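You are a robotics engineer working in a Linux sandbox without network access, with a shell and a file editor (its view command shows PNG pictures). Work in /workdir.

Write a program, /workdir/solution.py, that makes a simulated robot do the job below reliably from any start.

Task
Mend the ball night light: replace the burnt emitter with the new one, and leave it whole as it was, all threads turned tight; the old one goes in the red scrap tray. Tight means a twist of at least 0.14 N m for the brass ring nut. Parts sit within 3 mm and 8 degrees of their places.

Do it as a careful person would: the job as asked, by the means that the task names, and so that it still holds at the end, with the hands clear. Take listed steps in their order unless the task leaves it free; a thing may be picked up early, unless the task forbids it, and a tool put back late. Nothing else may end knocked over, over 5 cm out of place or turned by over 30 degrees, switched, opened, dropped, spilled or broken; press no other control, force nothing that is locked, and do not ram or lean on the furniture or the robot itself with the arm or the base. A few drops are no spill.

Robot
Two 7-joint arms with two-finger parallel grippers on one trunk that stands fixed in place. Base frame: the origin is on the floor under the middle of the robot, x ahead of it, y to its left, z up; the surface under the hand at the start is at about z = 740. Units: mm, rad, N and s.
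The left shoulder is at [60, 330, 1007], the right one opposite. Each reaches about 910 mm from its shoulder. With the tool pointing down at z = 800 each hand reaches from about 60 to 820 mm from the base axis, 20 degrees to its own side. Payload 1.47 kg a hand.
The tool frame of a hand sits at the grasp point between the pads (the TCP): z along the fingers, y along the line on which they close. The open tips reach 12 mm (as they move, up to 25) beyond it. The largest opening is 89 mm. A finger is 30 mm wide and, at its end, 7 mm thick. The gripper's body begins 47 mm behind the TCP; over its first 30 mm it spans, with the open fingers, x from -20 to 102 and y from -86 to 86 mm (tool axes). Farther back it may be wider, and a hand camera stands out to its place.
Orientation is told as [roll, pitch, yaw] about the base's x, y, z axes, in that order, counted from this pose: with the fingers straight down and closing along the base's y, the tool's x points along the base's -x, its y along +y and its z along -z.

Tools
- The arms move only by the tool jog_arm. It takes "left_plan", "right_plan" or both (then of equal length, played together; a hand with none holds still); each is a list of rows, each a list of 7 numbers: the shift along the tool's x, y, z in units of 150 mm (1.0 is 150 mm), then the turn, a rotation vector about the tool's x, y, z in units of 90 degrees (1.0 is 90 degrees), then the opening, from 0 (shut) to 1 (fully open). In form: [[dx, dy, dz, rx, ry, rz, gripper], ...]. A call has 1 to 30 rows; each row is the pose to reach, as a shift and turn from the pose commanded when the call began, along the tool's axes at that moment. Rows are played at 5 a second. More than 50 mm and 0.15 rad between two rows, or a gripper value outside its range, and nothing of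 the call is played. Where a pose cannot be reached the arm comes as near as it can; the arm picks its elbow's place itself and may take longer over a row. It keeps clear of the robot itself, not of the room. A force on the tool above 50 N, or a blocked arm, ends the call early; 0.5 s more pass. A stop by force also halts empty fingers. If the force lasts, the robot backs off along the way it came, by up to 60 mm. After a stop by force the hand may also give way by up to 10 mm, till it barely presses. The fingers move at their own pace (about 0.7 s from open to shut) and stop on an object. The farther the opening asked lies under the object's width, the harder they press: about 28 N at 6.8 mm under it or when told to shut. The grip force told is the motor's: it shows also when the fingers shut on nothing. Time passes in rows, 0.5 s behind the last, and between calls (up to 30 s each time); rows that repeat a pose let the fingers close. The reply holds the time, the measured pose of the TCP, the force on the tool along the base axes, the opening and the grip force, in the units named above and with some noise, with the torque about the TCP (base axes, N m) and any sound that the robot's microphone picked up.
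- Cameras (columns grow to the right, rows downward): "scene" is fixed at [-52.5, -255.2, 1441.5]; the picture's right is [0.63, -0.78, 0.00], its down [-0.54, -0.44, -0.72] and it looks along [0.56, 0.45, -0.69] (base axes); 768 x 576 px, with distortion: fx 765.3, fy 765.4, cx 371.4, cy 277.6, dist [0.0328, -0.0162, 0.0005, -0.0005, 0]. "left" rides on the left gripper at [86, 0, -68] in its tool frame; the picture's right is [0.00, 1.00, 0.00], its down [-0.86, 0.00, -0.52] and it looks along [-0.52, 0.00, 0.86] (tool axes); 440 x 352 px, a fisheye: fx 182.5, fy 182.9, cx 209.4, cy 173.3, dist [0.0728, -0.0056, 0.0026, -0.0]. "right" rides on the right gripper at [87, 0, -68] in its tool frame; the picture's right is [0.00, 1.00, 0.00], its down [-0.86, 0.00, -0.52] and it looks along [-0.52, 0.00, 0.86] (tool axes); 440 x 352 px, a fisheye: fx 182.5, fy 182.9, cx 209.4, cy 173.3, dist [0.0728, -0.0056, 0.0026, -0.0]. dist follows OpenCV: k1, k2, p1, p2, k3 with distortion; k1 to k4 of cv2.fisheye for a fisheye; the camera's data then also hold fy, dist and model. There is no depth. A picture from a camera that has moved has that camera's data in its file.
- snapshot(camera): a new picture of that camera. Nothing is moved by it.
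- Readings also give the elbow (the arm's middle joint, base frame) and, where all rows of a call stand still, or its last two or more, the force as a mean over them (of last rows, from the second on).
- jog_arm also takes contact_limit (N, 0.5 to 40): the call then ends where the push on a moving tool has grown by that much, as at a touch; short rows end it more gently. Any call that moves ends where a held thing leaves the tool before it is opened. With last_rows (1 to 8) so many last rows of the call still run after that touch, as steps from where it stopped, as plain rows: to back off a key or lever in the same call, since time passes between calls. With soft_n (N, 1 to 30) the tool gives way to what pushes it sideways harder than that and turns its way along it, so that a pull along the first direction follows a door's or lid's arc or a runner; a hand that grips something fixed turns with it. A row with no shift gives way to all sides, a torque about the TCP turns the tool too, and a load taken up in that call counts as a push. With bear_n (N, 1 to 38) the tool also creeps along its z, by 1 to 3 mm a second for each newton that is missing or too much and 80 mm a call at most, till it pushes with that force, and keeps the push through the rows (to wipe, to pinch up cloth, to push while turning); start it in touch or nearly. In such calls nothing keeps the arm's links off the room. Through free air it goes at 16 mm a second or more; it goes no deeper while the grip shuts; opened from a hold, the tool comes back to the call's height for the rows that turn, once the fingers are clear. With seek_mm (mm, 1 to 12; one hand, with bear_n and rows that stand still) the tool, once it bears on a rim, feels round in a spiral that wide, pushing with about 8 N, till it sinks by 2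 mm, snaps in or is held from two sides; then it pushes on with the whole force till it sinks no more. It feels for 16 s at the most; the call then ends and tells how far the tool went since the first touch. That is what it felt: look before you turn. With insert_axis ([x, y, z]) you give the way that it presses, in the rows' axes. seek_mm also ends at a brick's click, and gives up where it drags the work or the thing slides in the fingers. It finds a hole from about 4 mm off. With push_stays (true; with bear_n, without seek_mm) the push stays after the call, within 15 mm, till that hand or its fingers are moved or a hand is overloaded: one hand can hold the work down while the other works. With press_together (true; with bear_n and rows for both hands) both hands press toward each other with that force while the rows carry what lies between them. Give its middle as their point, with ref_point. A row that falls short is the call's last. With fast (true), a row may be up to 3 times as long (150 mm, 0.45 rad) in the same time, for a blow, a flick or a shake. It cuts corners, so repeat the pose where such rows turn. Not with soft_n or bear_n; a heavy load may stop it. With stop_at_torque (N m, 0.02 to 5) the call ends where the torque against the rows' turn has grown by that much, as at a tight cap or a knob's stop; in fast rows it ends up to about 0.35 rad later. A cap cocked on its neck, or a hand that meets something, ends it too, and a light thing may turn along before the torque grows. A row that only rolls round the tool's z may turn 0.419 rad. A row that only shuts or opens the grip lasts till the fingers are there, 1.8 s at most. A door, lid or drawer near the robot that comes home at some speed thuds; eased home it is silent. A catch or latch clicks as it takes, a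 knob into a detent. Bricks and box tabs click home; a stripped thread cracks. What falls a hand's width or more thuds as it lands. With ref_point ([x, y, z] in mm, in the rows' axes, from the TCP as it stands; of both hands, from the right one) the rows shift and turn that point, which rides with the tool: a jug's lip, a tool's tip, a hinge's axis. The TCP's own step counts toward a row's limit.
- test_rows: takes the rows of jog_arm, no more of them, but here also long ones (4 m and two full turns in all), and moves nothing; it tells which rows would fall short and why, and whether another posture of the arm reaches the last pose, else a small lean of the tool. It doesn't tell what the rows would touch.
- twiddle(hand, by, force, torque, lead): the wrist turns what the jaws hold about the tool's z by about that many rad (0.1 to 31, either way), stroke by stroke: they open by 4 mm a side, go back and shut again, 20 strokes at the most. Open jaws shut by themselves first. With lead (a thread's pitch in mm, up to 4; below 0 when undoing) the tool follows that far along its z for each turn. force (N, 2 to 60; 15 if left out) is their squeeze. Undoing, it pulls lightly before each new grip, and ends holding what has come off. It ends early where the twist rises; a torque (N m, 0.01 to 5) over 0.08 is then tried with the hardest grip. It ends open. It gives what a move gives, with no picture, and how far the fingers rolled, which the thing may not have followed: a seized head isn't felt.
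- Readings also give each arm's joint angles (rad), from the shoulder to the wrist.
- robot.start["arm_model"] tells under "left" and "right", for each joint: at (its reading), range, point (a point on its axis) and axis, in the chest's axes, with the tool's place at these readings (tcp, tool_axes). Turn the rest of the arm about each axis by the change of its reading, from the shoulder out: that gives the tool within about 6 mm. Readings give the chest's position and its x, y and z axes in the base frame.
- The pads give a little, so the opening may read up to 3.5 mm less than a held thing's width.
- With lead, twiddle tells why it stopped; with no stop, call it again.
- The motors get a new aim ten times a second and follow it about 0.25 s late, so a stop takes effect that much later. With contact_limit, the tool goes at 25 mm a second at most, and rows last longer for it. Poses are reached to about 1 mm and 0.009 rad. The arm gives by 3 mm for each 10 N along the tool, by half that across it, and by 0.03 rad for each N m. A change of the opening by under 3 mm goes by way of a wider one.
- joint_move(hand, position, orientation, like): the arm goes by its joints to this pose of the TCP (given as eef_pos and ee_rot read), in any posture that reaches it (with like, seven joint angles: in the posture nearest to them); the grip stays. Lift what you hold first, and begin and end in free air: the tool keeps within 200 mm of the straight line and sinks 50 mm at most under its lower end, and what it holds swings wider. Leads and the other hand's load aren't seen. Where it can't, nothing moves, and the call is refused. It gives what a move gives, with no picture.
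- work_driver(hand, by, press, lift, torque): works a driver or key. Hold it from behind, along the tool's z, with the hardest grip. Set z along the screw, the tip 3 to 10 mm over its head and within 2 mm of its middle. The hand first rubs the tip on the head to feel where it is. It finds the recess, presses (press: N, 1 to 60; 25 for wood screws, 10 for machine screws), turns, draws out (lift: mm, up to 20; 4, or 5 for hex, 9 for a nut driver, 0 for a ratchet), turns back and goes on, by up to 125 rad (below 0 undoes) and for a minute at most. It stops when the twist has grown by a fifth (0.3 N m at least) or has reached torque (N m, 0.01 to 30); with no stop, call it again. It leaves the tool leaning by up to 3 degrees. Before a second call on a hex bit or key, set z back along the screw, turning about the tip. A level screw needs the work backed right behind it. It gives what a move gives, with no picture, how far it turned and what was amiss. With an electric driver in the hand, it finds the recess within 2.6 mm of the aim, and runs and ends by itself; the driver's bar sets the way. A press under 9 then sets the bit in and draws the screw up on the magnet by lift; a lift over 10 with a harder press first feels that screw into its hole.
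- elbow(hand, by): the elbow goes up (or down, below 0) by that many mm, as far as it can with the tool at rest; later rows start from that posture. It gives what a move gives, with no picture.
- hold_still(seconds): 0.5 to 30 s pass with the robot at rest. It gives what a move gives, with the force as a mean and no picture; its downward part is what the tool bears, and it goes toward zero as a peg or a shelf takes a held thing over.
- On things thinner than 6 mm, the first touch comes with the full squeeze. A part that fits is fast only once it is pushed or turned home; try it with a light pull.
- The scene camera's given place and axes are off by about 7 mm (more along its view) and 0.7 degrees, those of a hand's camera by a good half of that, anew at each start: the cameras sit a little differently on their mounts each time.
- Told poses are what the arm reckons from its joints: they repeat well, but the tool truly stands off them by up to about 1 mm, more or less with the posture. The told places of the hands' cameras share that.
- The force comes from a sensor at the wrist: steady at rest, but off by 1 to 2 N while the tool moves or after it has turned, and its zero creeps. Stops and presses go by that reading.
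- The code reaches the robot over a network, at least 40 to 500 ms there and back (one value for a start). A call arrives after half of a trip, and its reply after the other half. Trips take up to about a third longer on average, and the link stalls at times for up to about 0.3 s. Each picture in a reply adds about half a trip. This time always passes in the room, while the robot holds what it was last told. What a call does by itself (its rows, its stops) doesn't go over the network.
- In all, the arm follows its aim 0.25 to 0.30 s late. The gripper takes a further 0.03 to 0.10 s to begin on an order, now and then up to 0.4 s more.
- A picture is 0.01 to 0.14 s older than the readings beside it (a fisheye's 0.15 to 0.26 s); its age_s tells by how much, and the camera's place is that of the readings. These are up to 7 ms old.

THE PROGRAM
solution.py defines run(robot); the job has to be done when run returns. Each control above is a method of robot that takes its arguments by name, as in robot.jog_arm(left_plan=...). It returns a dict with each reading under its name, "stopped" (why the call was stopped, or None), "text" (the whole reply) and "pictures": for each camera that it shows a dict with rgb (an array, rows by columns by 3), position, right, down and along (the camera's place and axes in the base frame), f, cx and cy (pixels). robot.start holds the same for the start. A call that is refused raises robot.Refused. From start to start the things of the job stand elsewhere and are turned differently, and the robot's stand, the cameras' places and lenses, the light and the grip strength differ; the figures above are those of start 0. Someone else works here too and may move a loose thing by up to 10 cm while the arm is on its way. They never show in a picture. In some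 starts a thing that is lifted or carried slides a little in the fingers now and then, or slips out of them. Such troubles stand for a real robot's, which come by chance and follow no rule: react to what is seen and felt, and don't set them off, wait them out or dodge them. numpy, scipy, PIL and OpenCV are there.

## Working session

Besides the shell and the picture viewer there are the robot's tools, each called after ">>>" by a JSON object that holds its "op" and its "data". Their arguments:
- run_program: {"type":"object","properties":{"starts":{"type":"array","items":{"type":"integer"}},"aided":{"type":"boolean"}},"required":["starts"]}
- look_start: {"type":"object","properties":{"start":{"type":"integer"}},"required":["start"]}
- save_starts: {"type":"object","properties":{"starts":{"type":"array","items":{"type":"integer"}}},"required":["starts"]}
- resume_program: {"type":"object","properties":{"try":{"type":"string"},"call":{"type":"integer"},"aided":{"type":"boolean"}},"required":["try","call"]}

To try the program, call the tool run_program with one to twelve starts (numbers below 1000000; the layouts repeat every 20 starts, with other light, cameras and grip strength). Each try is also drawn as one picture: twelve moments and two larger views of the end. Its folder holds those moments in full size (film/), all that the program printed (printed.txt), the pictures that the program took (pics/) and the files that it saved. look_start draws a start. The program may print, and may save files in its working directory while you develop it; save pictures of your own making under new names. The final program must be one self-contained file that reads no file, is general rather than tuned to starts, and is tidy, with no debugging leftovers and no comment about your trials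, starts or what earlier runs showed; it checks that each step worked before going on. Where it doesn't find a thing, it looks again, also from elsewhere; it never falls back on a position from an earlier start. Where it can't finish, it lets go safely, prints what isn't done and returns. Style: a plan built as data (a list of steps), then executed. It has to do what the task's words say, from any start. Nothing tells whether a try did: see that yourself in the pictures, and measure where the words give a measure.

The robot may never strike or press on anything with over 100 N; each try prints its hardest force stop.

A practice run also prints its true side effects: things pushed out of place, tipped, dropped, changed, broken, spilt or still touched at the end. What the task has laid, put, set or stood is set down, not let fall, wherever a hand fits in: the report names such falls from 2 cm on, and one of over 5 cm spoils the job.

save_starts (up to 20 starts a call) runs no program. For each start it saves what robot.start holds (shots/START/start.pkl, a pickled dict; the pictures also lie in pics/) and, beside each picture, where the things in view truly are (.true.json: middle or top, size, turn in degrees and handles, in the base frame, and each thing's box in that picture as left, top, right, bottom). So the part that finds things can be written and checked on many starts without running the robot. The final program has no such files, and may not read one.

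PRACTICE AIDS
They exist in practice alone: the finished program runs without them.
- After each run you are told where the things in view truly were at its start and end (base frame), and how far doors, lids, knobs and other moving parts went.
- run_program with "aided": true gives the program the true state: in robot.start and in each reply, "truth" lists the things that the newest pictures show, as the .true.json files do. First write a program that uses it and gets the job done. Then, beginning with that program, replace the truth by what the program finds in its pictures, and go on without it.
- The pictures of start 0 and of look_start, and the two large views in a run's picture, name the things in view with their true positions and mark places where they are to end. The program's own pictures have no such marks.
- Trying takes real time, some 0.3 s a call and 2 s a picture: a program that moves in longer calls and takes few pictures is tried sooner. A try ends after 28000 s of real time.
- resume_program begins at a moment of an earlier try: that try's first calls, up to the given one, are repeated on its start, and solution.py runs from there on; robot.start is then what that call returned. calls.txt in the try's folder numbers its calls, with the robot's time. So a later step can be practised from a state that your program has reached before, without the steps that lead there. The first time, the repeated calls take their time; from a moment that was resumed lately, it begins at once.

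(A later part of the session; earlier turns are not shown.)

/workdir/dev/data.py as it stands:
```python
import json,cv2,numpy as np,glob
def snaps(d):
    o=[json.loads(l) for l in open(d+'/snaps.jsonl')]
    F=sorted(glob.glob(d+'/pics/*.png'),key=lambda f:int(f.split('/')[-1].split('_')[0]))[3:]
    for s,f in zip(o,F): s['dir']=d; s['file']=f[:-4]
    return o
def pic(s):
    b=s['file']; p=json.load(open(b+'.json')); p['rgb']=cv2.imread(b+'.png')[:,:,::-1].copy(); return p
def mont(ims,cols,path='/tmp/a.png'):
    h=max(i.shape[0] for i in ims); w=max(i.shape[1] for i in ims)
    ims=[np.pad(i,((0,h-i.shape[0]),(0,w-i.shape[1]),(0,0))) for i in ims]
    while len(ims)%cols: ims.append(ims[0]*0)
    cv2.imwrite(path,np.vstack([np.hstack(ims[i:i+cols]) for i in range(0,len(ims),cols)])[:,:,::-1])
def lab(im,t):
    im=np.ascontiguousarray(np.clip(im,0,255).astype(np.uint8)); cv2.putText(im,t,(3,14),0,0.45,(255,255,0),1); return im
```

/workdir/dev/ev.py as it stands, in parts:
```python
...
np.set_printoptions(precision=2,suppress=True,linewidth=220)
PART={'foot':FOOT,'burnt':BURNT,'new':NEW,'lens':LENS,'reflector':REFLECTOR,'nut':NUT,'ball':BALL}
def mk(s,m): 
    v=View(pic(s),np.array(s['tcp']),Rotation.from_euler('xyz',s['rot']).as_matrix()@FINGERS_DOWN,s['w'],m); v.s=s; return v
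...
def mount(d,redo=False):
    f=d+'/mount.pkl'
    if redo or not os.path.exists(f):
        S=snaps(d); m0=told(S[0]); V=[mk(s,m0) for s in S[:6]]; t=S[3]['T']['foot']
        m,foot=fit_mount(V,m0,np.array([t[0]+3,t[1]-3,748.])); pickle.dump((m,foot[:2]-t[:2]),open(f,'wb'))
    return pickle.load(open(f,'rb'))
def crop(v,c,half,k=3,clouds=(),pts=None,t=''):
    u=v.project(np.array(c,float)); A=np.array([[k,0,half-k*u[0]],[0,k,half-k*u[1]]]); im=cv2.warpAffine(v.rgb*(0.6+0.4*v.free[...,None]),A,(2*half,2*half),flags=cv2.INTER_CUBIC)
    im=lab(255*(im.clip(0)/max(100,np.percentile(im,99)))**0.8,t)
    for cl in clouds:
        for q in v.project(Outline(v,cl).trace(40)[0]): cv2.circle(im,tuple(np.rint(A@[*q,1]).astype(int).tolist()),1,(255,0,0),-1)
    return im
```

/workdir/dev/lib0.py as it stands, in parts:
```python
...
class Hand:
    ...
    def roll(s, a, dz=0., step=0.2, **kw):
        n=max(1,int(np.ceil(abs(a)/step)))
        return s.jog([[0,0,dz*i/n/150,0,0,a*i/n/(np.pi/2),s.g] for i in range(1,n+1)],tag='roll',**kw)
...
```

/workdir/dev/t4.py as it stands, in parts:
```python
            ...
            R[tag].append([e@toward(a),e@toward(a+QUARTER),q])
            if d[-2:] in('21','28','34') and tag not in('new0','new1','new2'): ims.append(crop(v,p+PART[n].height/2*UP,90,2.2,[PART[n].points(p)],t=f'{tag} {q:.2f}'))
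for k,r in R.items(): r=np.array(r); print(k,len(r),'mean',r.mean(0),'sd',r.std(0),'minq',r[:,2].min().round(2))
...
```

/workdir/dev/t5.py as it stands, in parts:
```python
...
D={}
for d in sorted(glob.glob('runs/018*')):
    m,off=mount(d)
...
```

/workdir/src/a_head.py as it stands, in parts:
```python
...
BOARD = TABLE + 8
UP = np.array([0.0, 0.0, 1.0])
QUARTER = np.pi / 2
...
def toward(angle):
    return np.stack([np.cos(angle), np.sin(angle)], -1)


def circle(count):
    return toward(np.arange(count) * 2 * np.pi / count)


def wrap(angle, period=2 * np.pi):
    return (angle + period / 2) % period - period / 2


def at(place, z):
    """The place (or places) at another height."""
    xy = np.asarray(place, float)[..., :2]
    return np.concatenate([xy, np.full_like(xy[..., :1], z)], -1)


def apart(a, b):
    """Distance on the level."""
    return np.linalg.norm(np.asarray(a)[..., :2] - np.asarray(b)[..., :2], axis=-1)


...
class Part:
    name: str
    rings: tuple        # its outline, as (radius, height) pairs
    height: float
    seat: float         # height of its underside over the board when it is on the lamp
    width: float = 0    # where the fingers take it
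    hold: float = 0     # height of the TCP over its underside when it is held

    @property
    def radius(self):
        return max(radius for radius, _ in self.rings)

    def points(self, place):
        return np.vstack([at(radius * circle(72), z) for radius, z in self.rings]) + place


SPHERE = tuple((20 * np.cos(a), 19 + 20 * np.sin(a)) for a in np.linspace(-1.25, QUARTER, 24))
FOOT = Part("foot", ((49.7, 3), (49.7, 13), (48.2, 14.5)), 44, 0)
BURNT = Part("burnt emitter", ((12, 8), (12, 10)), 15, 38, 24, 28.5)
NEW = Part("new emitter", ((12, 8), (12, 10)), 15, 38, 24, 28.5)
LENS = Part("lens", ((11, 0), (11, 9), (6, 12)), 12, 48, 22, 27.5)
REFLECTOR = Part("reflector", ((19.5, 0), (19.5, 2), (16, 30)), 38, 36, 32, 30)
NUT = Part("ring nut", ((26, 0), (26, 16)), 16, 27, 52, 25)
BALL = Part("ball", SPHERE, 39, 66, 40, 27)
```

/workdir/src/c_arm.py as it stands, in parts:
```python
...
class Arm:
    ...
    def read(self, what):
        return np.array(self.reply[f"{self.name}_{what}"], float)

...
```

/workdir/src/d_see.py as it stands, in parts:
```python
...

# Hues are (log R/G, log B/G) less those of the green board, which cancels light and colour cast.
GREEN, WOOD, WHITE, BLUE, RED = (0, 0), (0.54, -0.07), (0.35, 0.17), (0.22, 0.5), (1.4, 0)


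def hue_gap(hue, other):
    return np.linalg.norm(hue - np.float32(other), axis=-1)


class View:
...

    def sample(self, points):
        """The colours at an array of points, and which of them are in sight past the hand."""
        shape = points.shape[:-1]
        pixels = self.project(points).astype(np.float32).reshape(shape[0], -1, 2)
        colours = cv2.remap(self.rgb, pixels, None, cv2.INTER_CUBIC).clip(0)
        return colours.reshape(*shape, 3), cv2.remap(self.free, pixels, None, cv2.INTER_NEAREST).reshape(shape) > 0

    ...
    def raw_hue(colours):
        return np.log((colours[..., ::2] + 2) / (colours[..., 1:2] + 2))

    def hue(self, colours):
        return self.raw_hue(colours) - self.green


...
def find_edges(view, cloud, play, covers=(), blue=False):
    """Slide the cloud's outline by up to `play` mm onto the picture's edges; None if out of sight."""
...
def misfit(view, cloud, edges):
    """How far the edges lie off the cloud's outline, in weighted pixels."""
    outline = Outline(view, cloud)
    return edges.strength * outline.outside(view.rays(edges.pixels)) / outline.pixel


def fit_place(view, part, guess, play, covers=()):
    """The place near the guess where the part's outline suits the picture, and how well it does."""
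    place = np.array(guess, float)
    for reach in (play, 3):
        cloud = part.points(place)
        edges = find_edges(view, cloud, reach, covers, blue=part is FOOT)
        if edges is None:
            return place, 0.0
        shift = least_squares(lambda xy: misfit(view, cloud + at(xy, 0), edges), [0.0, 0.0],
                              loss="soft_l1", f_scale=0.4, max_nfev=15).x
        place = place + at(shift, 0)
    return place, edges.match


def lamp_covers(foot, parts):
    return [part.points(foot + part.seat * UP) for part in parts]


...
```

View /tmp/a.png

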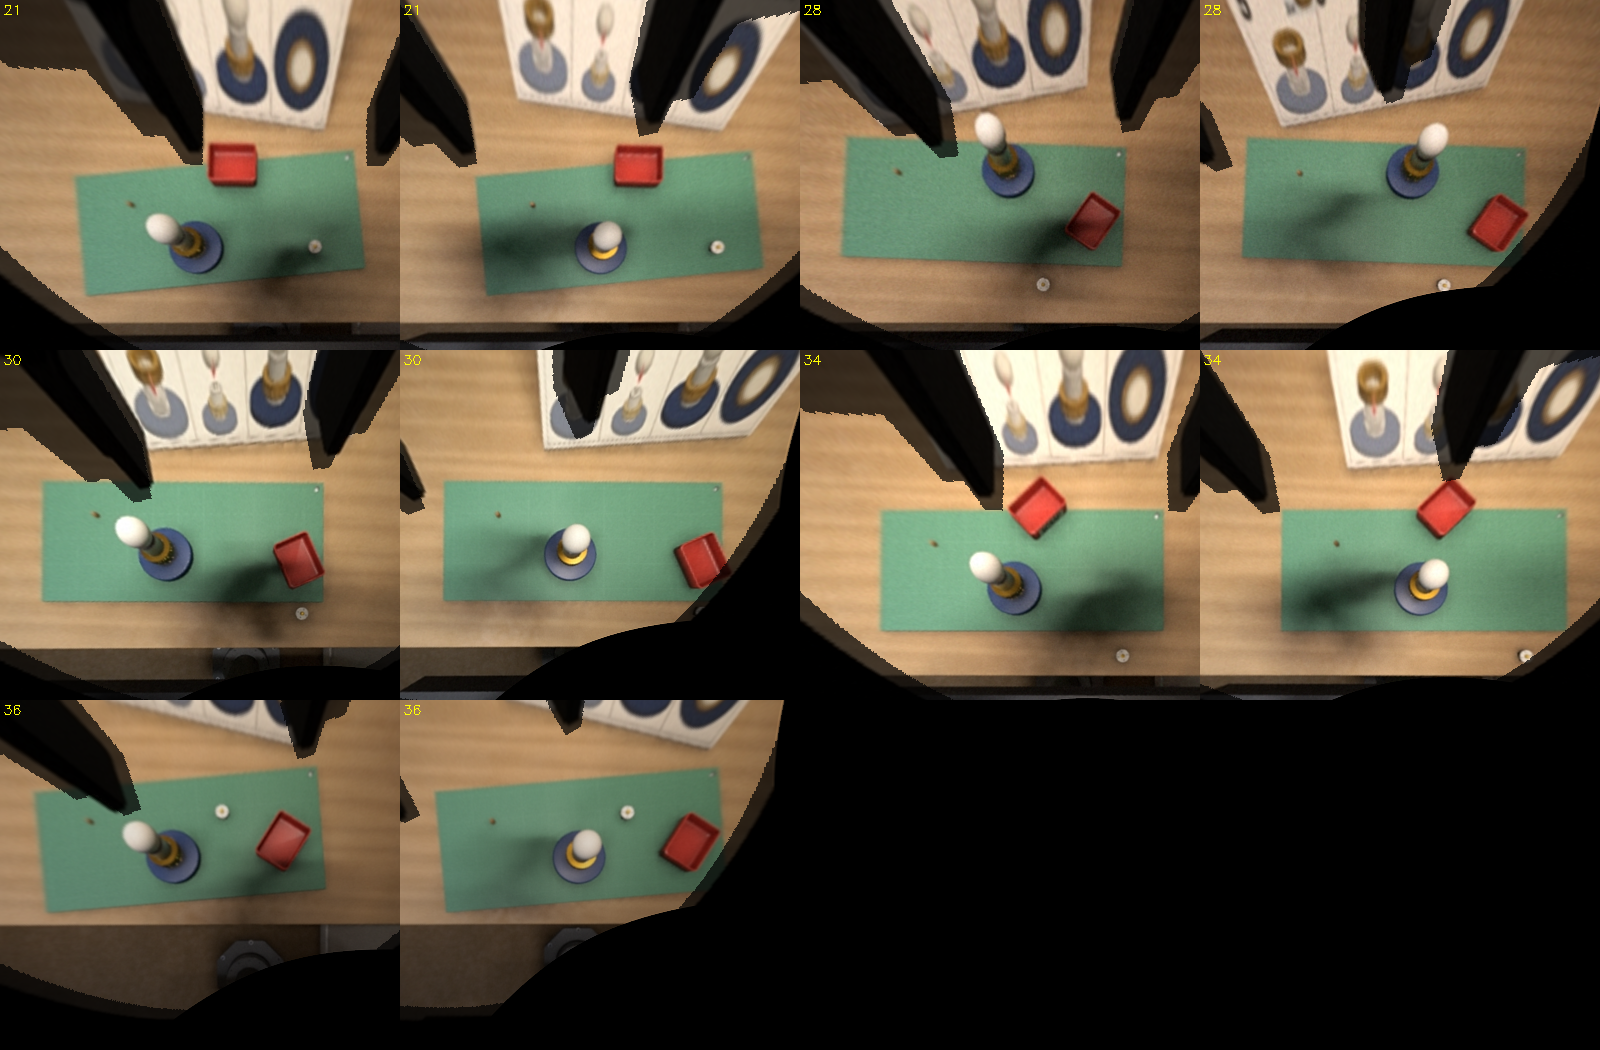

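```bash
cd /workdir && python - <<'E'
s=open('src/a_head.py').read()
s=s.replace('((19.5, 0), (19.5, 2), (16, 30))','((19.8, 0), (19.8, 2), (15.5, 28.3))').replace('((26, 0), (26, 16))','((25.8, 3), (25.8, 13.5))').replace('((11, 0), (11, 9), (6, 12))','((11, 0), (11, 9))')
s=s.replace("(20 * np.cos(a), 19 + 20 * np.sin(a))","(20 * np.cos(a), 19.5 + 20 * np.sin(a))").replace("SPHERE, 39, 66, 40, 27)","SPHERE, 39.5, 65.5, 40, 27.5)")
open('src/a_head.py','w').write(s)
s=open('src/d_see.py').read()
a=s.index('def fit_place'); b=s.index('def lamp_covers')
s=s[:a]+'''def fit_shape(view, shape, guess, play, covers=(), blue=False):
    """The numbers near the guess for which shape(numbers) suits the picture, and how well it does."""
    for reach in (play, min(play, 3)):
        edges = find_edges(view, shape(guess), reach, covers, blue)
        if edges is None:
            return guess, 0.0
        guess = guess + least_squares(lambda change: misfit(view, shape(guess + change), edges),
                                      np.zeros(len(guess)), loss="soft_l1", f_scale=0.4, max_nfev=15).x
    return guess, edges.match


def fit_place(view, part, guess, play, covers=()):
    """Where an upright part stands near the guess, and how well its outline suits the picture."""
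    cloud = part.points(guess[2] * UP)
    xy, match = fit_shape(view, lambda xy: cloud + at(xy, 0), guess[:2], play, covers, blue=part is FOOT)
    return at(xy, guess[2]), match


'''+s[b:]
s=s.replace('''# Hues are (log R/G, log B/G) less those of the green board, which cancels light and colour cast.
GREEN, WOOD, WHITE, BLUE, RED = (0, 0), (0.54, -0.07), (0.35, 0.17), (0.22, 0.5), (1.4, 0)


def hue_gap(hue, other):
    return np.linalg.norm(hue - np.float32(other), axis=-1)
''','''# Tests on log R/G and log B/G, counted from the board's green; that cancels light and colour cast.
COLOURS = {
    "green": lambda r, b: (r < 0.2) & (abs(b) < 0.2),
    "blue": lambda r, b: (r < 0.55) & (b > 0.32),
    "red": lambda r, b: (r > 0.9) & (b > -0.3),
    "yellow": lambda r, b: (r > 0.25) & (b < -0.38),
    "grey": lambda r, b: (r > 0.1) & (r < 0.6) & (abs(b + 0.13 * r - 0.22) < 0.12),
}
''')
s=s.replace('''    def hue(self, colours):
        return self.raw_hue(colours) - self.green
''','''    def shows(self, colour, points):
        """Which of the points are seen in that colour."""
        colours, in_sight = self.sample(points, self.smooth)
        return in_sight & COLOURS[colour](*np.moveaxis(self.raw_hue(colours) - self.green, -1, 0))
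''').replace("raw_hue","hue").replace("def sample(self, points):","def sample(self, points, image=None):").replace("cv2.remap(self.rgb, pixels","cv2.remap(self.rgb if image is None else image, pixels")
s=s.replace("        hues = self.hue(cv2.blur(self.rgb, (5, 5))[::4, ::4])","        self.smooth = cv2.GaussianBlur(self.rgb, None, 0.9)\n        hues = self.hue(self.smooth[::3, ::3])")
s+='''CELL = 2.0
TABLE_GRID = np.mgrid[100:950:CELL, -450:550:CELL].transpose(1, 2, 0)


def disc(radius):
    """A filter that takes the mean over a disc of grid cells."""
    cells = cv2.getStructuringElement(cv2.MORPH_ELLIPSE, [2 * round(radius / CELL) + 1] * 2)
    return cells.astype(np.float32) / cells.sum()


@dataclass
class Oblong:
    """A rectangle on the level; its yaw is that of the long sides."""
    middle: np.ndarray
    yaw: float
    half: np.ndarray

    @property
    def sides(self):
        return toward(np.array([self.yaw, self.yaw + QUARTER]))

    def depth(self, places):
        """How far inside the places lie."""
        return (self.half - abs((np.asarray(places)[..., :2] - self.middle) @ self.sides.T)).min(axis=-1)

    def border(self, count):
        spokes = circle(count)
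        return self.middle + (self.half * spokes / abs(spokes).max(axis=1, keepdims=True)) @ self.sides


def oblong_round(mask):
    """The smallest rectangle round the largest patch in a mask over the table, or None."""
    mask = cv2.morphologyEx(mask.astype(np.uint8), cv2.MORPH_OPEN, np.ones((5, 5)))
    patches = cv2.findContours(mask.T.copy(), cv2.RETR_EXTERNAL, cv2.CHAIN_APPROX_SIMPLE)[0]
    if not patches:
        return None
    middle, size, angle = cv2.minAreaRect(max(patches, key=cv2.contourArea))
    return Oblong(TABLE_GRID[0, 0] + CELL * np.array(middle), np.radians(angle) + QUARTER * (size[1] > size[0]),
                  CELL * np.array([max(size), min(size)]) / 2)


def green_mask(views):
    return np.any([view.shows("green", at(TABLE_GRID, BOARD)) for view in views], axis=0)


def find_tray(view):
    """The scrap tray, or None where it is not in plain sight."""
    rough = oblong_round(view.shows("red", at(TABLE_GRID, TRAY_RIM - 4)))
    if rough is None or abs(rough.half - TRAY_HALF).max() > 12:
        return None
    spokes = toward(np.arange(0.5, 24) * np.pi / 12)
    rim = np.sign(spokes) * (TRAY_HALF - 5) + 5 * spokes

    def shape(pose):
        corners = pose[:2] + rim @ toward(pose[2] + np.array([0, QUARTER]))
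        return np.vstack([at(corners, BOARD + 2), at(corners, TRAY_RIM)])

    pose, match = fit_shape(view, shape, np.r_[rough.middle, rough.yaw], 8)
    return Oblong(pose[:2], pose[2], TRAY_HALF) if match > 0.5 else None


def find_spots(view, part, allowed):
    """Places within the allowed mask that show a round patch of the part's colour and size."""
    mask = view.shows(part.colour, at(TABLE_GRID, BOARD + np.mean(part.rings, axis=0)[1])).astype(np.float32)
    inner, outer = (cv2.filter2D(mask, -1, disc(part.radius + extra)) for extra in (0, 12))
    share = (part.radius / (part.radius + 12)) ** 2
    score = allowed * (inner - outer) / (1 - share)
    spots = []
    while score.max() > 0.25 and len(spots) < 6:
        spots.append(TABLE_GRID[np.unravel_index(score.argmax(), score.shape)])
        score[apart(TABLE_GRID, spots[-1]) < part.radius + 12] = 0
    return spots


def shows_dome(view, place):
    """Whether the yellow dome of a sound emitter is to be seen."""
    return view.shows("yellow", place + at(1.5 * circle(12), 12)).mean() > 0.6


def post_turn(view, foot):
    """The yaw of the square post's faces, as a phasor of four times that angle."""
    patch = np.mgrid[-11:11.1:0.25, -11:11.1:0.25].transpose(1, 2, 0)
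    light = np.sqrt(view.sample(foot + at(patch, FOOT.height - 2))[0][..., 2] + 8)
    slope_x, slope_y = np.gradient(cv2.GaussianBlur(light, None, 1.5))
    slope = (slope_x + 1j * slope_y)[apart(patch, (0, 0)) < 10]
    return np.sum(abs(slope) ** 2 * np.exp(4j * np.angle(slope))) / np.sum(abs(slope) ** 2)


def socket_turn(view, place):
    """The yaw of the four dots that mark an emitter's socket faces, as a phasor like the post's."""
    angles = np.arange(72) * 2 * np.pi / 72
    rings = place + at(np.linspace(7.3, 9.3, 5)[:, None, None] * toward(angles), 10)
    light = np.log(view.sample(rings)[0].mean(axis=(0, 2)) + 4)
    dips = (np.minimum(np.roll(light, 4), np.roll(light, -4)) - light).clip(0)
    return np.sum(dips ** 2 * np.exp(4j * angles)) / (np.sum(dips ** 2) + 0.02)


'''
open('src/d_see.py','w').write(s)
s=open('src/a_head.py').read()
s=s.replace("UP = np","TRAY_FLOOR, TRAY_RIM = BOARD + 4, BOARD + 22\nTRAY_HALF = np.array([45.0, 35.0])\nUP = np",1).replace("    name: str\n","    name: str\n    colour: str\n")
for n,c in [("foot","blue"),("burnt emitter","grey"),("new emitter","grey"),("lens","grey"),("reflector","grey"),("ring nut","yellow"),("ball","grey")]: s=s.replace(f'Part("{n}", ',f'Part("{n}", "{c}", ')
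open('src/a_head.py','w').write(s)
E
cat > dev/t6.py <<'E'
from ev import *
from collections import defaultdict
R=defaultdict(list); ims=[]; ORD=['burnt','lens','reflector','nut','ball']
for d in sorted(glob.glob('runs/018*')):
    m,off=mount(d); S=snaps(d); T=S[1]['T']; V=[mk(s,m) for s in S[:2]]; B=oblong_round(green_mask(V))
    R['board'].append([*(B.middle-T['board'][:2]),np.degrees(wrap(B.yaw-np.radians(T['board'][3]),np.pi)),*B.half])
    for v in V:
        t=find_tray(v); R['tray'+v.s['tag']].append([*(t.middle-T['tray'][:2]),np.degrees(wrap(t.yaw-np.radians(T['tray'][3]),np.pi))] if t else [np.nan]*3)
        for n in('foot','new'):
            sp=find_spots(v,PART[n],B.depth(TABLE_GRID)>(0 if n=='foot' else -70)); e=[apart(q,T[n]) for q in sp]; R[n+v.s['tag']].append([np.argmin(e),min(e),len(e)] if e else [np.nan]*3)
    back=False
    for s in S:
        tag=s['tag']; n=tag.split('_')[0]; T=s['T']; f=np.r_[T['foot'][:2]+off,748]
        if tag[:4]=='post':
            back=True; v=mk(s,m); z=post_turn(v,f); R[tag].append([np.degrees(wrap(np.angle(z)/4-np.radians(T['foot'][3]),QUARTER)),abs(z)])
            p,q=fit_place(v,FOOT,f+[2,2,0],6); e=p-f; a=s['rot'][2]; R['foot@post'].append([e[:2]@toward(a),e[:2]@toward(a+QUARTER),q])
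        if tag[:-1]=='new' or tag=='new_board_hover':
            v=mk(s,m); p,q=fit_place(v,NEW,np.r_[T['new'][:2],T['new'][5]],5); z=socket_turn(v,p); R[tag].append([np.degrees(wrap(np.angle(z)/4-np.radians(T['new'][3]),QUARTER)),abs(z),shows_dome(v,p)])
        if tag.endswith('lamp_hover') or (back and tag.endswith('carry')):
            v=mk(s,m); k=ORD.index(n.replace('new','burnt'))+(not back); cov=lamp_covers(f,[PART[x] for x in ORD[:k]])+([PART[n].points(v.tcp-PART[n].hold*UP)] if back else [])
            p,q=fit_place(v,FOOT,f+[2,2,0],6,cov); e=p-f; a=s['rot'][2]; R['foot@'+(tag if back else 'hover')].append([e[:2]@toward(a),e[:2]@toward(a+QUARTER),q])
        if (back and tag.endswith('_left') and apart(T[n],f)<4) or tag.endswith('lamp_hover'):
            v=mk(s,m); P=PART[n]; k=ORD.index(n.replace('new','burnt')); p,q=fit_place(v,P,f+P.seat*UP,4,lamp_covers(f,[REFLECTOR]) if n=='nut' else []); e=p-f; a=s['rot'][2]; R[n+'@lamp'].append([e[:2]@toward(a),e[:2]@toward(a+QUARTER),q])
            if d[-2:] in('21','28','34') and (back or n=='burnt'): ims.append(crop(v,p+P.height/2*UP,100,2.5,[P.points(p)],t=f'{tag} {q:.2f}'))
        if tag=='burnt_carry':
            v=mk(s,m); t=find_tray(v); R['tray@carry'].append([*(t.middle-T['tray'][:2]),np.degrees(wrap(t.yaw-np.radians(T['tray'][3]),np.pi))] if t else [np.nan]*3)
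for k,r in R.items(): r=np.array(r,float); print(k,len(r),'nan',np.isnan(r[:,0]).sum(),'mean',np.nanmean(r,0),'min',np.nanmin(r,0),'max',np.nanmax(r,0))
mont(ims,8)
E
python dev/t6.py
```

```text
board 12 nan 0 mean [ -1.81  -0.43  -0.19 277.07 117.69] min [ -2.76  -1.    -0.61 276.   117.  ] max [ -0.62   0.     0.15 277.7  118.15]
trays0 12 nan 7 mean [-0.03 -1.12 -0.05] min [-2.   -3.34 -1.78] max [ 1.29 -0.1   2.21]
foots0 12 nan 0 mean [0.   1.44 1.  ] min [0. 1. 1.] max [0.   3.16 1.  ]
news0 12 nan 0 mean [0.   1.97 6.  ] min [0. 1. 6.] max [0. 4. 6.]
trays1 12 nan 6 mean [-0.29 -2.35 -1.6 ] min [-2.28 -7.56 -4.02] max [ 1.89 -0.04  0.35]
foots1 12 nan 0 mean [0.   1.29 1.  ] min [0. 1. 1.] max [0.   2.24 1.  ]
news1 12 nan 0 mean [ 0.42 25.24  5.92] min [0. 0. 5.] max [  4.   273.39   6.  ]
foot@hover 60 nan 0 mean [0.11 0.1  1.  ] min [-0.83 -0.72  0.94] max [1.02 1.32 1.  ]
ball@lamp 19 nan 0 mean [-0.44 -0.12  0.92] min [-1.33 -1.04  0.87] max [0.55 0.39 0.97]
nut@lamp 20 nan 0 mean [ 3.24 -0.18  0.43] min [-0.55 -1.13  0.09] max [5.02 0.55 0.91]
reflector@lamp 20 nan 0 mean [ 0.44 -0.19  0.81] min [-0.58 -0.93  0.52] max [1.58 1.28 0.97]
lens@lamp 20 nan 0 mean [-0.46 -0.17  0.44] min [-1.13 -0.94  0.07] max [0.8  0.92 0.78]
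burnt@lamp 12 nan 0 mean [-1.05 -0.86  0.33] min [-1.86 -1.92  0.  ] max [0.18 1.11 0.58]
tray@carry 12 nan 7 mean [ 0.08 -0.41 -0.28] min [-0.77 -0.81 -1.7 ] max [1.17 0.19 0.73]
post0 12 nan 0 mean [0.24 0.51] min [-0.62  0.37] max [1.26 0.62]
foot@post 60 nan 0 mean [-0.08  0.16  0.89] min [-1.14 -0.62  0.25] max [0.81 1.12 1.  ]
post1 12 nan 0 mean [-0.31  0.72] min [-1.42  0.54] max [0.69 0.85]
post2 12 nan 0 mean [0.13 0.71] min [-1.82  0.56] max [1.29 0.81]
post3 12 nan 0 mean [-0.33  0.58] min [-2.79  0.49] max [1.85 0.66]
post4 12 nan 0 mean [0.01 0.77] min [-0.74  0.75] max [0.68 0.79]
new0 11 nan 0 mean [0.04 0.88 1.  ] min [-0.49  0.72  1.  ] max [1.15 0.92 1.  ]
new1 11 nan 0 mean [6.73 0.59 1.  ] min [-2.63  0.09  1.  ] max [41.06  0.92  1.  ]
new2 11 nan 0 mean [-0.26  0.84  1.  ] min [-2.36  0.36  1.  ] max [0.67 0.94 1.  ]
new3 11 nan 0 mean [0.06 0.93 1.  ] min [-0.72  0.92  1.  ] max [0.83 0.94 1.  ]
new_board_hover 11 nan 0 mean [-0.12  0.89  1.  ] min [-1.69  0.85  1.  ] max [1.25 0.92 1.  ]
foot@new_carry 11 nan 0 mean [0.26 0.24 0.97] min [-0.92 -0.49  0.93] max [1.19 1.12 1.  ]
new@lamp 8 nan 0 mean [-0.39  0.21  0.23] min [-1.07 -0.33  0.02] max [0.15 0.5  0.82]
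foot@lens_carry 9 nan 0 mean [-0.01  0.36  0.99] min [-0.91 -0.23  0.96] max [0.98 1.04 1.  ]
foot@reflector_carry 8 nan 0 mean [-0.03  0.08  1.  ] min [-0.91 -0.61  0.98] max [1.01 0.7  1.  ]
foot@nut_carry 8 nan 0 mean [0.18 0.1  1.  ] min [-0.77 -0.31  1.  ] max [1.24 0.63 1.  ]
foot@ball_carry 8 nan 0 mean [0.13 0.31 1.  ] min [-0.58 -0.73  0.98] max [1.16 1.08 1.  ]
```

```bash
cd /workdir && ls -la src dev runs | head -100
```

```text
dev:
total 116
drwxr-xr-x 2 agent agent 4096 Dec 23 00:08 .
drwxr-xr-x 8 agent agent 4096 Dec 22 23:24 ..
-rw-r--r-- 1 agent agent 1411 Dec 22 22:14 cam0.py
-rw-r--r-- 1 agent agent  843 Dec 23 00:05 data.py
-rw-r--r-- 1 agent agent  773 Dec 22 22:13 e1.py
-rw-r--r-- 1 agent agent 1273 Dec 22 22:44 e10.py
-rw-r--r-- 1 agent agent 1003 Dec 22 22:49 e11.py
-rw-r--r-- 1 agent agent 1546 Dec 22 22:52 e12.py
-rw-r--r-- 1 agent agent  372 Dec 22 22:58 e13.py
-rw-r--r-- 1 agent agent  713 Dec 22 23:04 e14.py
-rw-r--r-- 1 agent agent  504 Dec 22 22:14 e2.py
-rw-r--r-- 1 agent agent 2855 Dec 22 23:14 e20.py
-rw-r--r-- 1 agent agent  379 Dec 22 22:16 e3.py
-rw-r--r-- 1 agent agent 5146 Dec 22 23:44 e30.py
-rw-r--r-- 1 agent agent  618 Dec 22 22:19 e4.py
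-rw-r--r-- 1 agent agent  454 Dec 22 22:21 e5.py
-rw-r--r-- 1 agent agent  435 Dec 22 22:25 e6.py
-rw-r--r-- 1 agent agent 1093 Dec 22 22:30 e7.py
-rw-r--r-- 1 agent agent 1343 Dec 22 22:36 e8.py
-rw-r--r-- 1 agent agent 1177 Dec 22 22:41 e9.py
-rw-r--r-- 1 agent agent 1365 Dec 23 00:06 ev.py
-rwxr-xr-x 1 agent agent  542 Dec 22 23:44 lg.sh
-rw-r--r-- 1 agent agent 3378 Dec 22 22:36 lib0.py
-rw-r--r-- 1 agent agent  814 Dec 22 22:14 mont.py
-rw-r--r-- 1 agent agent  986 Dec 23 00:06 t4.py
-rw-r--r-- 1 agent agent 1260 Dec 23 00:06 t5.py
-rw-r--r-- 1 agent agent 2717 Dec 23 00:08 t6.py
-rw-r--r-- 1 agent agent 3604 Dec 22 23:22 v1.py

runs:
total 156
drwxr-xr-x 39 agent agent 4096 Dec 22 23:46 .
drwxr-xr-x  8 agent agent 4096 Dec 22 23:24 ..
drwxr-xr-x  4 agent agent 4096 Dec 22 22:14 002_start0
drwxr-xr-x  4 agent agent 4096 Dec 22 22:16 003_start0
drwxr-xr-x  4 agent agent 4096 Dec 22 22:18 004_start0
drwxr-xr-x  4 agent agent 4096 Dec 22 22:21 005_start0
drwxr-xr-x  4 agent agent 4096 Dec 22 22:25 006_start0
drwxr-xr-x  4 agent agent 4096 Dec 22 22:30 007_start0
drwxr-xr-x  4 agent agent 4096 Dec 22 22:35 008_start0
drwxr-xr-x  4 agent agent 4096 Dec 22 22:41 009_start0
drwxr-xr-x  4 agent agent 4096 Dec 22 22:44 010_start0
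drwxr-xr-x  4 agent agent 4096 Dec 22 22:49 011_start0
drwxr-xr-x  4 agent agent 4096 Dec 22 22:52 012_start0
drwxr-xr-x  4 agent agent 4096 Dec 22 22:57 013_start0
drwxr-xr-x  4 agent agent 4096 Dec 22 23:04 014_start0
drwxr-xr-x  4 agent agent 4096 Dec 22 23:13 015_start0
drwxr-xr-x  4 agent agent 4096 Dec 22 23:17 016_start21
drwxr-xr-x  4 agent agent 4096 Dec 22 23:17 016_start22
drwxr-xr-x  4 agent agent 4096 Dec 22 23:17 016_start23
drwxr-xr-x  4 agent agent 4096 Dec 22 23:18 016_start24
drwxr-xr-x  4 agent agent 4096 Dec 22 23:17 016_start28
drwxr-xr-x  4 agent agent 4096 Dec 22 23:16 016_start32
drwxr-xr-x  4 agent agent 4096 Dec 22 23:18 016_start34
drwxr-xr-x  4 agent agent 4096 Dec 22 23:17 016_start36
drwxr-xr-x  4 agent agent 4096 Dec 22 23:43 017_start21
drwxr-xr-x  4 agent agent 4096 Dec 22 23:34 017_start23
drwxr-xr-x  4 agent agent 4096 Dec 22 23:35 017_start28
drwxr-xr-x  4 agent agent 4096 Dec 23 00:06 018_start21
drwxr-xr-x  4 agent agent 4096 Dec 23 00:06 018_start23
drwxr-xr-x  4 agent agent 4096 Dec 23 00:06 018_start25
drwxr-xr-x  4 agent agent 4096 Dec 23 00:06 018_start26
drwxr-xr-x  4 agent agent 4096 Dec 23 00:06 018_start27
drwxr-xr-x  4 agent agent 4096 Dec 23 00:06 018_start28
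drwxr-xr-x  4 agent agent 4096 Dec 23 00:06 018_start29
drwxr-xr-x  4 agent agent 4096 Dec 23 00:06 018_start30
drwxr-xr-x  4 agent agent 4096 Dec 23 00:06 018_start31
drwxr-xr-x  4 agent agent 4096 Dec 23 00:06 018_start33
drwxr-xr-x  4 agent agent 4096 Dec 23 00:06 018_start34
drwxr-xr-x  4 agent agent 4096 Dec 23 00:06 018_start36

src:
total 40
drwxr-xr-x 2 agent agent  4096 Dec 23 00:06 .
drwxr-xr-x 8 agent agent  4096 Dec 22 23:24 ..
-rw-r--r-- 1 agent agent  2509 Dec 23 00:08 a_head.py
-rw-r--r-- 1 agent agent  6024 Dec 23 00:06 c_arm.py
-rw-r--r-- 1 agent agent 13901 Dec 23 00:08 d_see.py
-rw-r--r-- 1 agent agent  2605 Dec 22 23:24 y_log.py
```

```bash
cd /workdir && cat src/a_head.py src/c_arm.py
```

```text
"""Mend the ball night light: take it apart, change the emitter, and put it together again.

The left arm does the work and finds everything with its own camera. Lengths are in mm, in the
base frame; the place of a part is the middle of its underside.
"""
from dataclasses import dataclass

import cv2
import numpy as np
from scipy.ndimage import gaussian_filter1d
from scipy.optimize import least_squares
from scipy.spatial.transform import Rotation

TABLE = 740.0
BOARD = TABLE + 8
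TRAY_FLOOR, TRAY_RIM = BOARD + 4, BOARD + 22
TRAY_HALF = np.array([45.0, 35.0])
UP = np.array([0.0, 0.0, 1.0])
QUARTER = np.pi / 2


class Trouble(Exception):
    """A step has not worked."""


def unit(v):
    return v / np.linalg.norm(v, axis=-1, keepdims=True)


def toward(angle):
    return np.stack([np.cos(angle), np.sin(angle)], -1)


def circle(count):
    return toward(np.arange(count) * 2 * np.pi / count)


def wrap(angle, period=2 * np.pi):
    return (angle + period / 2) % period - period / 2


def at(place, z):
    """The place (or places) at another height."""
    xy = np.asarray(place, float)[..., :2]
    return np.concatenate([xy, np.full_like(xy[..., :1], z)], -1)


def apart(a, b):
    """Distance on the level."""
    return np.linalg.norm(np.asarray(a)[..., :2] - np.asarray(b)[..., :2], axis=-1)


@dataclass(frozen=True)
class Part:
    name: str
    colour: str
    rings: tuple        # its outline, as (radius, height) pairs
    height: float
    seat: float         # height of its underside over the board when it is on the lamp
    width: float = 0    # where the fingers take it
    hold: float = 0     # height of the TCP over its underside when it is held

    @property
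    def radius(self):
        return max(radius for radius, _ in self.rings)

    def points(self, place):
        return np.vstack([at(radius * circle(72), z) for radius, z in self.rings]) + place


SPHERE = tuple((20 * np.cos(a), 19.5 + 20 * np.sin(a)) for a in np.linspace(-1.25, QUARTER, 24))
FOOT = Part("foot", "blue", ((49.7, 3), (49.7, 13), (48.2, 14.5)), 44, 0)
BURNT = Part("burnt emitter", "grey", ((12, 8), (12, 10)), 15, 38, 24, 28.5)
NEW = Part("new emitter", "grey", ((12, 8), (12, 10)), 15, 38, 24, 28.5)
LENS = Part("lens", "grey", ((11, 0), (11, 9)), 12, 48, 22, 27.5)
REFLECTOR = Part("reflector", "grey", ((19.8, 0), (19.8, 2), (15.5, 28.3)), 38, 36, 32, 30)
NUT = Part("ring nut", "yellow", ((25.8, 3), (25.8, 13.5)), 16, 27, 52, 25)
BALL = Part("ball", "grey", SPHERE, 39.5, 65.5, 40, 27.5)


# ---------------------------------------------------------------------------- moving

FINGERS_DOWN = np.diag([-1.0, 1.0, -1.0])
WIDE_OPEN = 89.0


def tip_reach(opening):
    """How far the fingertips stand beyond the TCP."""
    return np.interp(opening, [24, 40, 60, 75, WIDE_OPEN], [25.2, 24.2, 21.1, 17.2, 12])


def hand_blocks(opening):
    """The hand's shape in tool axes, as blocks: x from, x to, |y| from, |y| to, z of the lower end."""
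    half, tip = opening / 2, tip_reach(opening)
    return np.array([(-15, 15, half, half + 9, tip),            # fingertips
                     (-15, 15, half, half + 18, tip - 14),      # backs of the fingers
                     (-20, 20, half, half + 35, tip - 37),      # finger joints
                     (-20, 20, 15, 80, tip - 52),               # linkage
                     (-40, 40, 0, 50, -47),                     # palm
                     (40, 104, 0, 35, -47)])                    # camera


def tool_axes(yaw, lean=(0, 0)):
    """The tool's axes, turned about the vertical and then leaned by a level rotation vector."""
    turn = Rotation.from_rotvec([*lean, 0]) * Rotation.from_rotvec(yaw * UP)
    return turn.as_matrix() @ FINGERS_DOWN


class Arm:
    """One arm. It keeps track of the pose last commanded, since rows are counted from there."""

    def __init__(self, robot, name):
        self.robot, self.name, self.reply = robot, name, robot.start
        self.side = 1 if name == "left" else -1
        self.model = robot.start["arm_model"][name]
        self.chest = np.array(robot.start["chest position"])
        self.shoulder = self.chest + self.model["point"][0]
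        self.opening = self.width
        self.adopt_reading()

    def read(self, what):
        return np.array(self.reply[f"{self.name}_{what}"], float)

    @property
    def position(self):
        return self.read("eef_pos")

    @property
    def axes(self):
        return Rotation.from_euler("xyz", self.read("ee_rot")).as_matrix() @ FINGERS_DOWN

    @property
    def width(self):
        return float(self.read("grip_width"))

    def call(self, control, **arguments):
        """Run a control and tell why it stopped early, if it did."""
        self.reply = getattr(self.robot, control)(**arguments)
        return self.reply.get("stopped")

    def bearing(self, place):
        return np.arctan2(place[1] - self.shoulder[1], place[0] - self.shoulder[0])

    def yaw_at(self, place, wind):
        """The yaw over a place at which the wrist is wound so far from its lower stop."""
        return self.bearing(place) + self.side * wind

    @property
    def wind(self):
        return self.read("joint angles")[6] + np.pi

    def adopt_reading(self):
        """Take the measured pose for the commanded one, after the robot has steered by itself."""
        turn = Rotation.from_euler("xyz", self.read("ee_rot"))
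        about = self.yaw_at(self.position, self.wind)
        self.aim = self.position
        self.lean = unit(np.cross(UP, turn.apply(UP)) + 1e-12)[:2] * np.arccos(min(turn.apply(UP)[2], 1))
        self.yaw = about + wrap((Rotation.from_rotvec([*-self.lean, 0]) * turn).as_rotvec()[2] - about)

    def jog(self, to=None, yaw=None, lean=None, opening=None, step=45.0, turn=0.4, rest=0, **guards):
        """Go straight to a pose in rows of at most that step and turn; tell why it stopped early."""
        self.opening = self.opening if opening is None else min(opening, WIDE_OPEN)
        start = np.r_[self.aim, self.yaw, self.lean]
        goal = np.r_[self.aim if to is None else to, self.yaw if yaw is None else yaw,
                     self.lean if lean is None else lean]
        way = goal - start
        if np.delete(way, 3).any():
            turn = min(turn, 0.14)
        need = max(np.linalg.norm(way[:3]) / step, (abs(way[3]) + np.linalg.norm(way[4:])) / turn, 1)
        poses = [*np.linspace(start, goal, int(np.ceil(need)) + 1)[1:], *[goal] * rest]
        for first in range(0, len(poses), 30):
            batch, axes = poses[first:first + 30], tool_axes(self.yaw, self.lean)
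            rows = [np.r_[(pose[:3] - self.aim) @ axes / 150,
                          Rotation.from_matrix(axes.T @ tool_axes(pose[3], pose[4:])).as_rotvec() / QUARTER,
                          self.opening / WIDE_OPEN].tolist() for pose in batch]
            stopped = self.call("jog_arm", **{f"{self.name}_plan": rows}, **guards)
            self.aim, self.yaw, self.lean = batch[-1][:3].copy(), batch[-1][3], batch[-1][4:]
            if stopped or "bear_n" in guards:
                self.adopt_reading()
                return stopped
        return None

    def move(self, to=None, yaw=None, **how):
        """A move through free air."""
        stopped = self.jog(to, yaw, **how)
        if stopped:
            raise Trouble(f"the {self.name} arm was stopped: {stopped}")
        commanded = np.r_[self.aim, self.yaw, self.lean]
        self.adopt_reading()
        if np.linalg.norm(self.aim - commanded[:3]) > 5:
            raise Trouble(f"the {self.name} arm does not reach {np.round(commanded[:3])}")
        # The joints stick a little, so a reading only nudges what is known of the command.
        pose = 0.75 * commanded + 0.25 * np.r_[self.aim, self.yaw, self.lean]
        self.aim, self.yaw, self.lean = pose[:3], pose[3], pose[4:]

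    def raise_forearm(self, angle):
        """Lift the hand by the elbow joint alone, so that the upper arm stays where it is."""
        joints = np.array(self.model["at"]) - angle * np.eye(7)[3]
        turn = Rotation.from_rotvec(-angle * np.array(self.model["axis"][3]))
        elbow = np.array(self.model["point"][3])
        position = self.chest + elbow + turn.apply(self.model["tcp"] - elbow)
        level = Rotation.from_euler("xyz", self.robot.start[f"{self.name}_ee_rot"])
        self.call("joint_move", hand=self.name, position=position.tolist(),
                  orientation=(turn * level).as_euler("xyz").tolist(), like=joints.tolist())
        self.adopt_reading()
```

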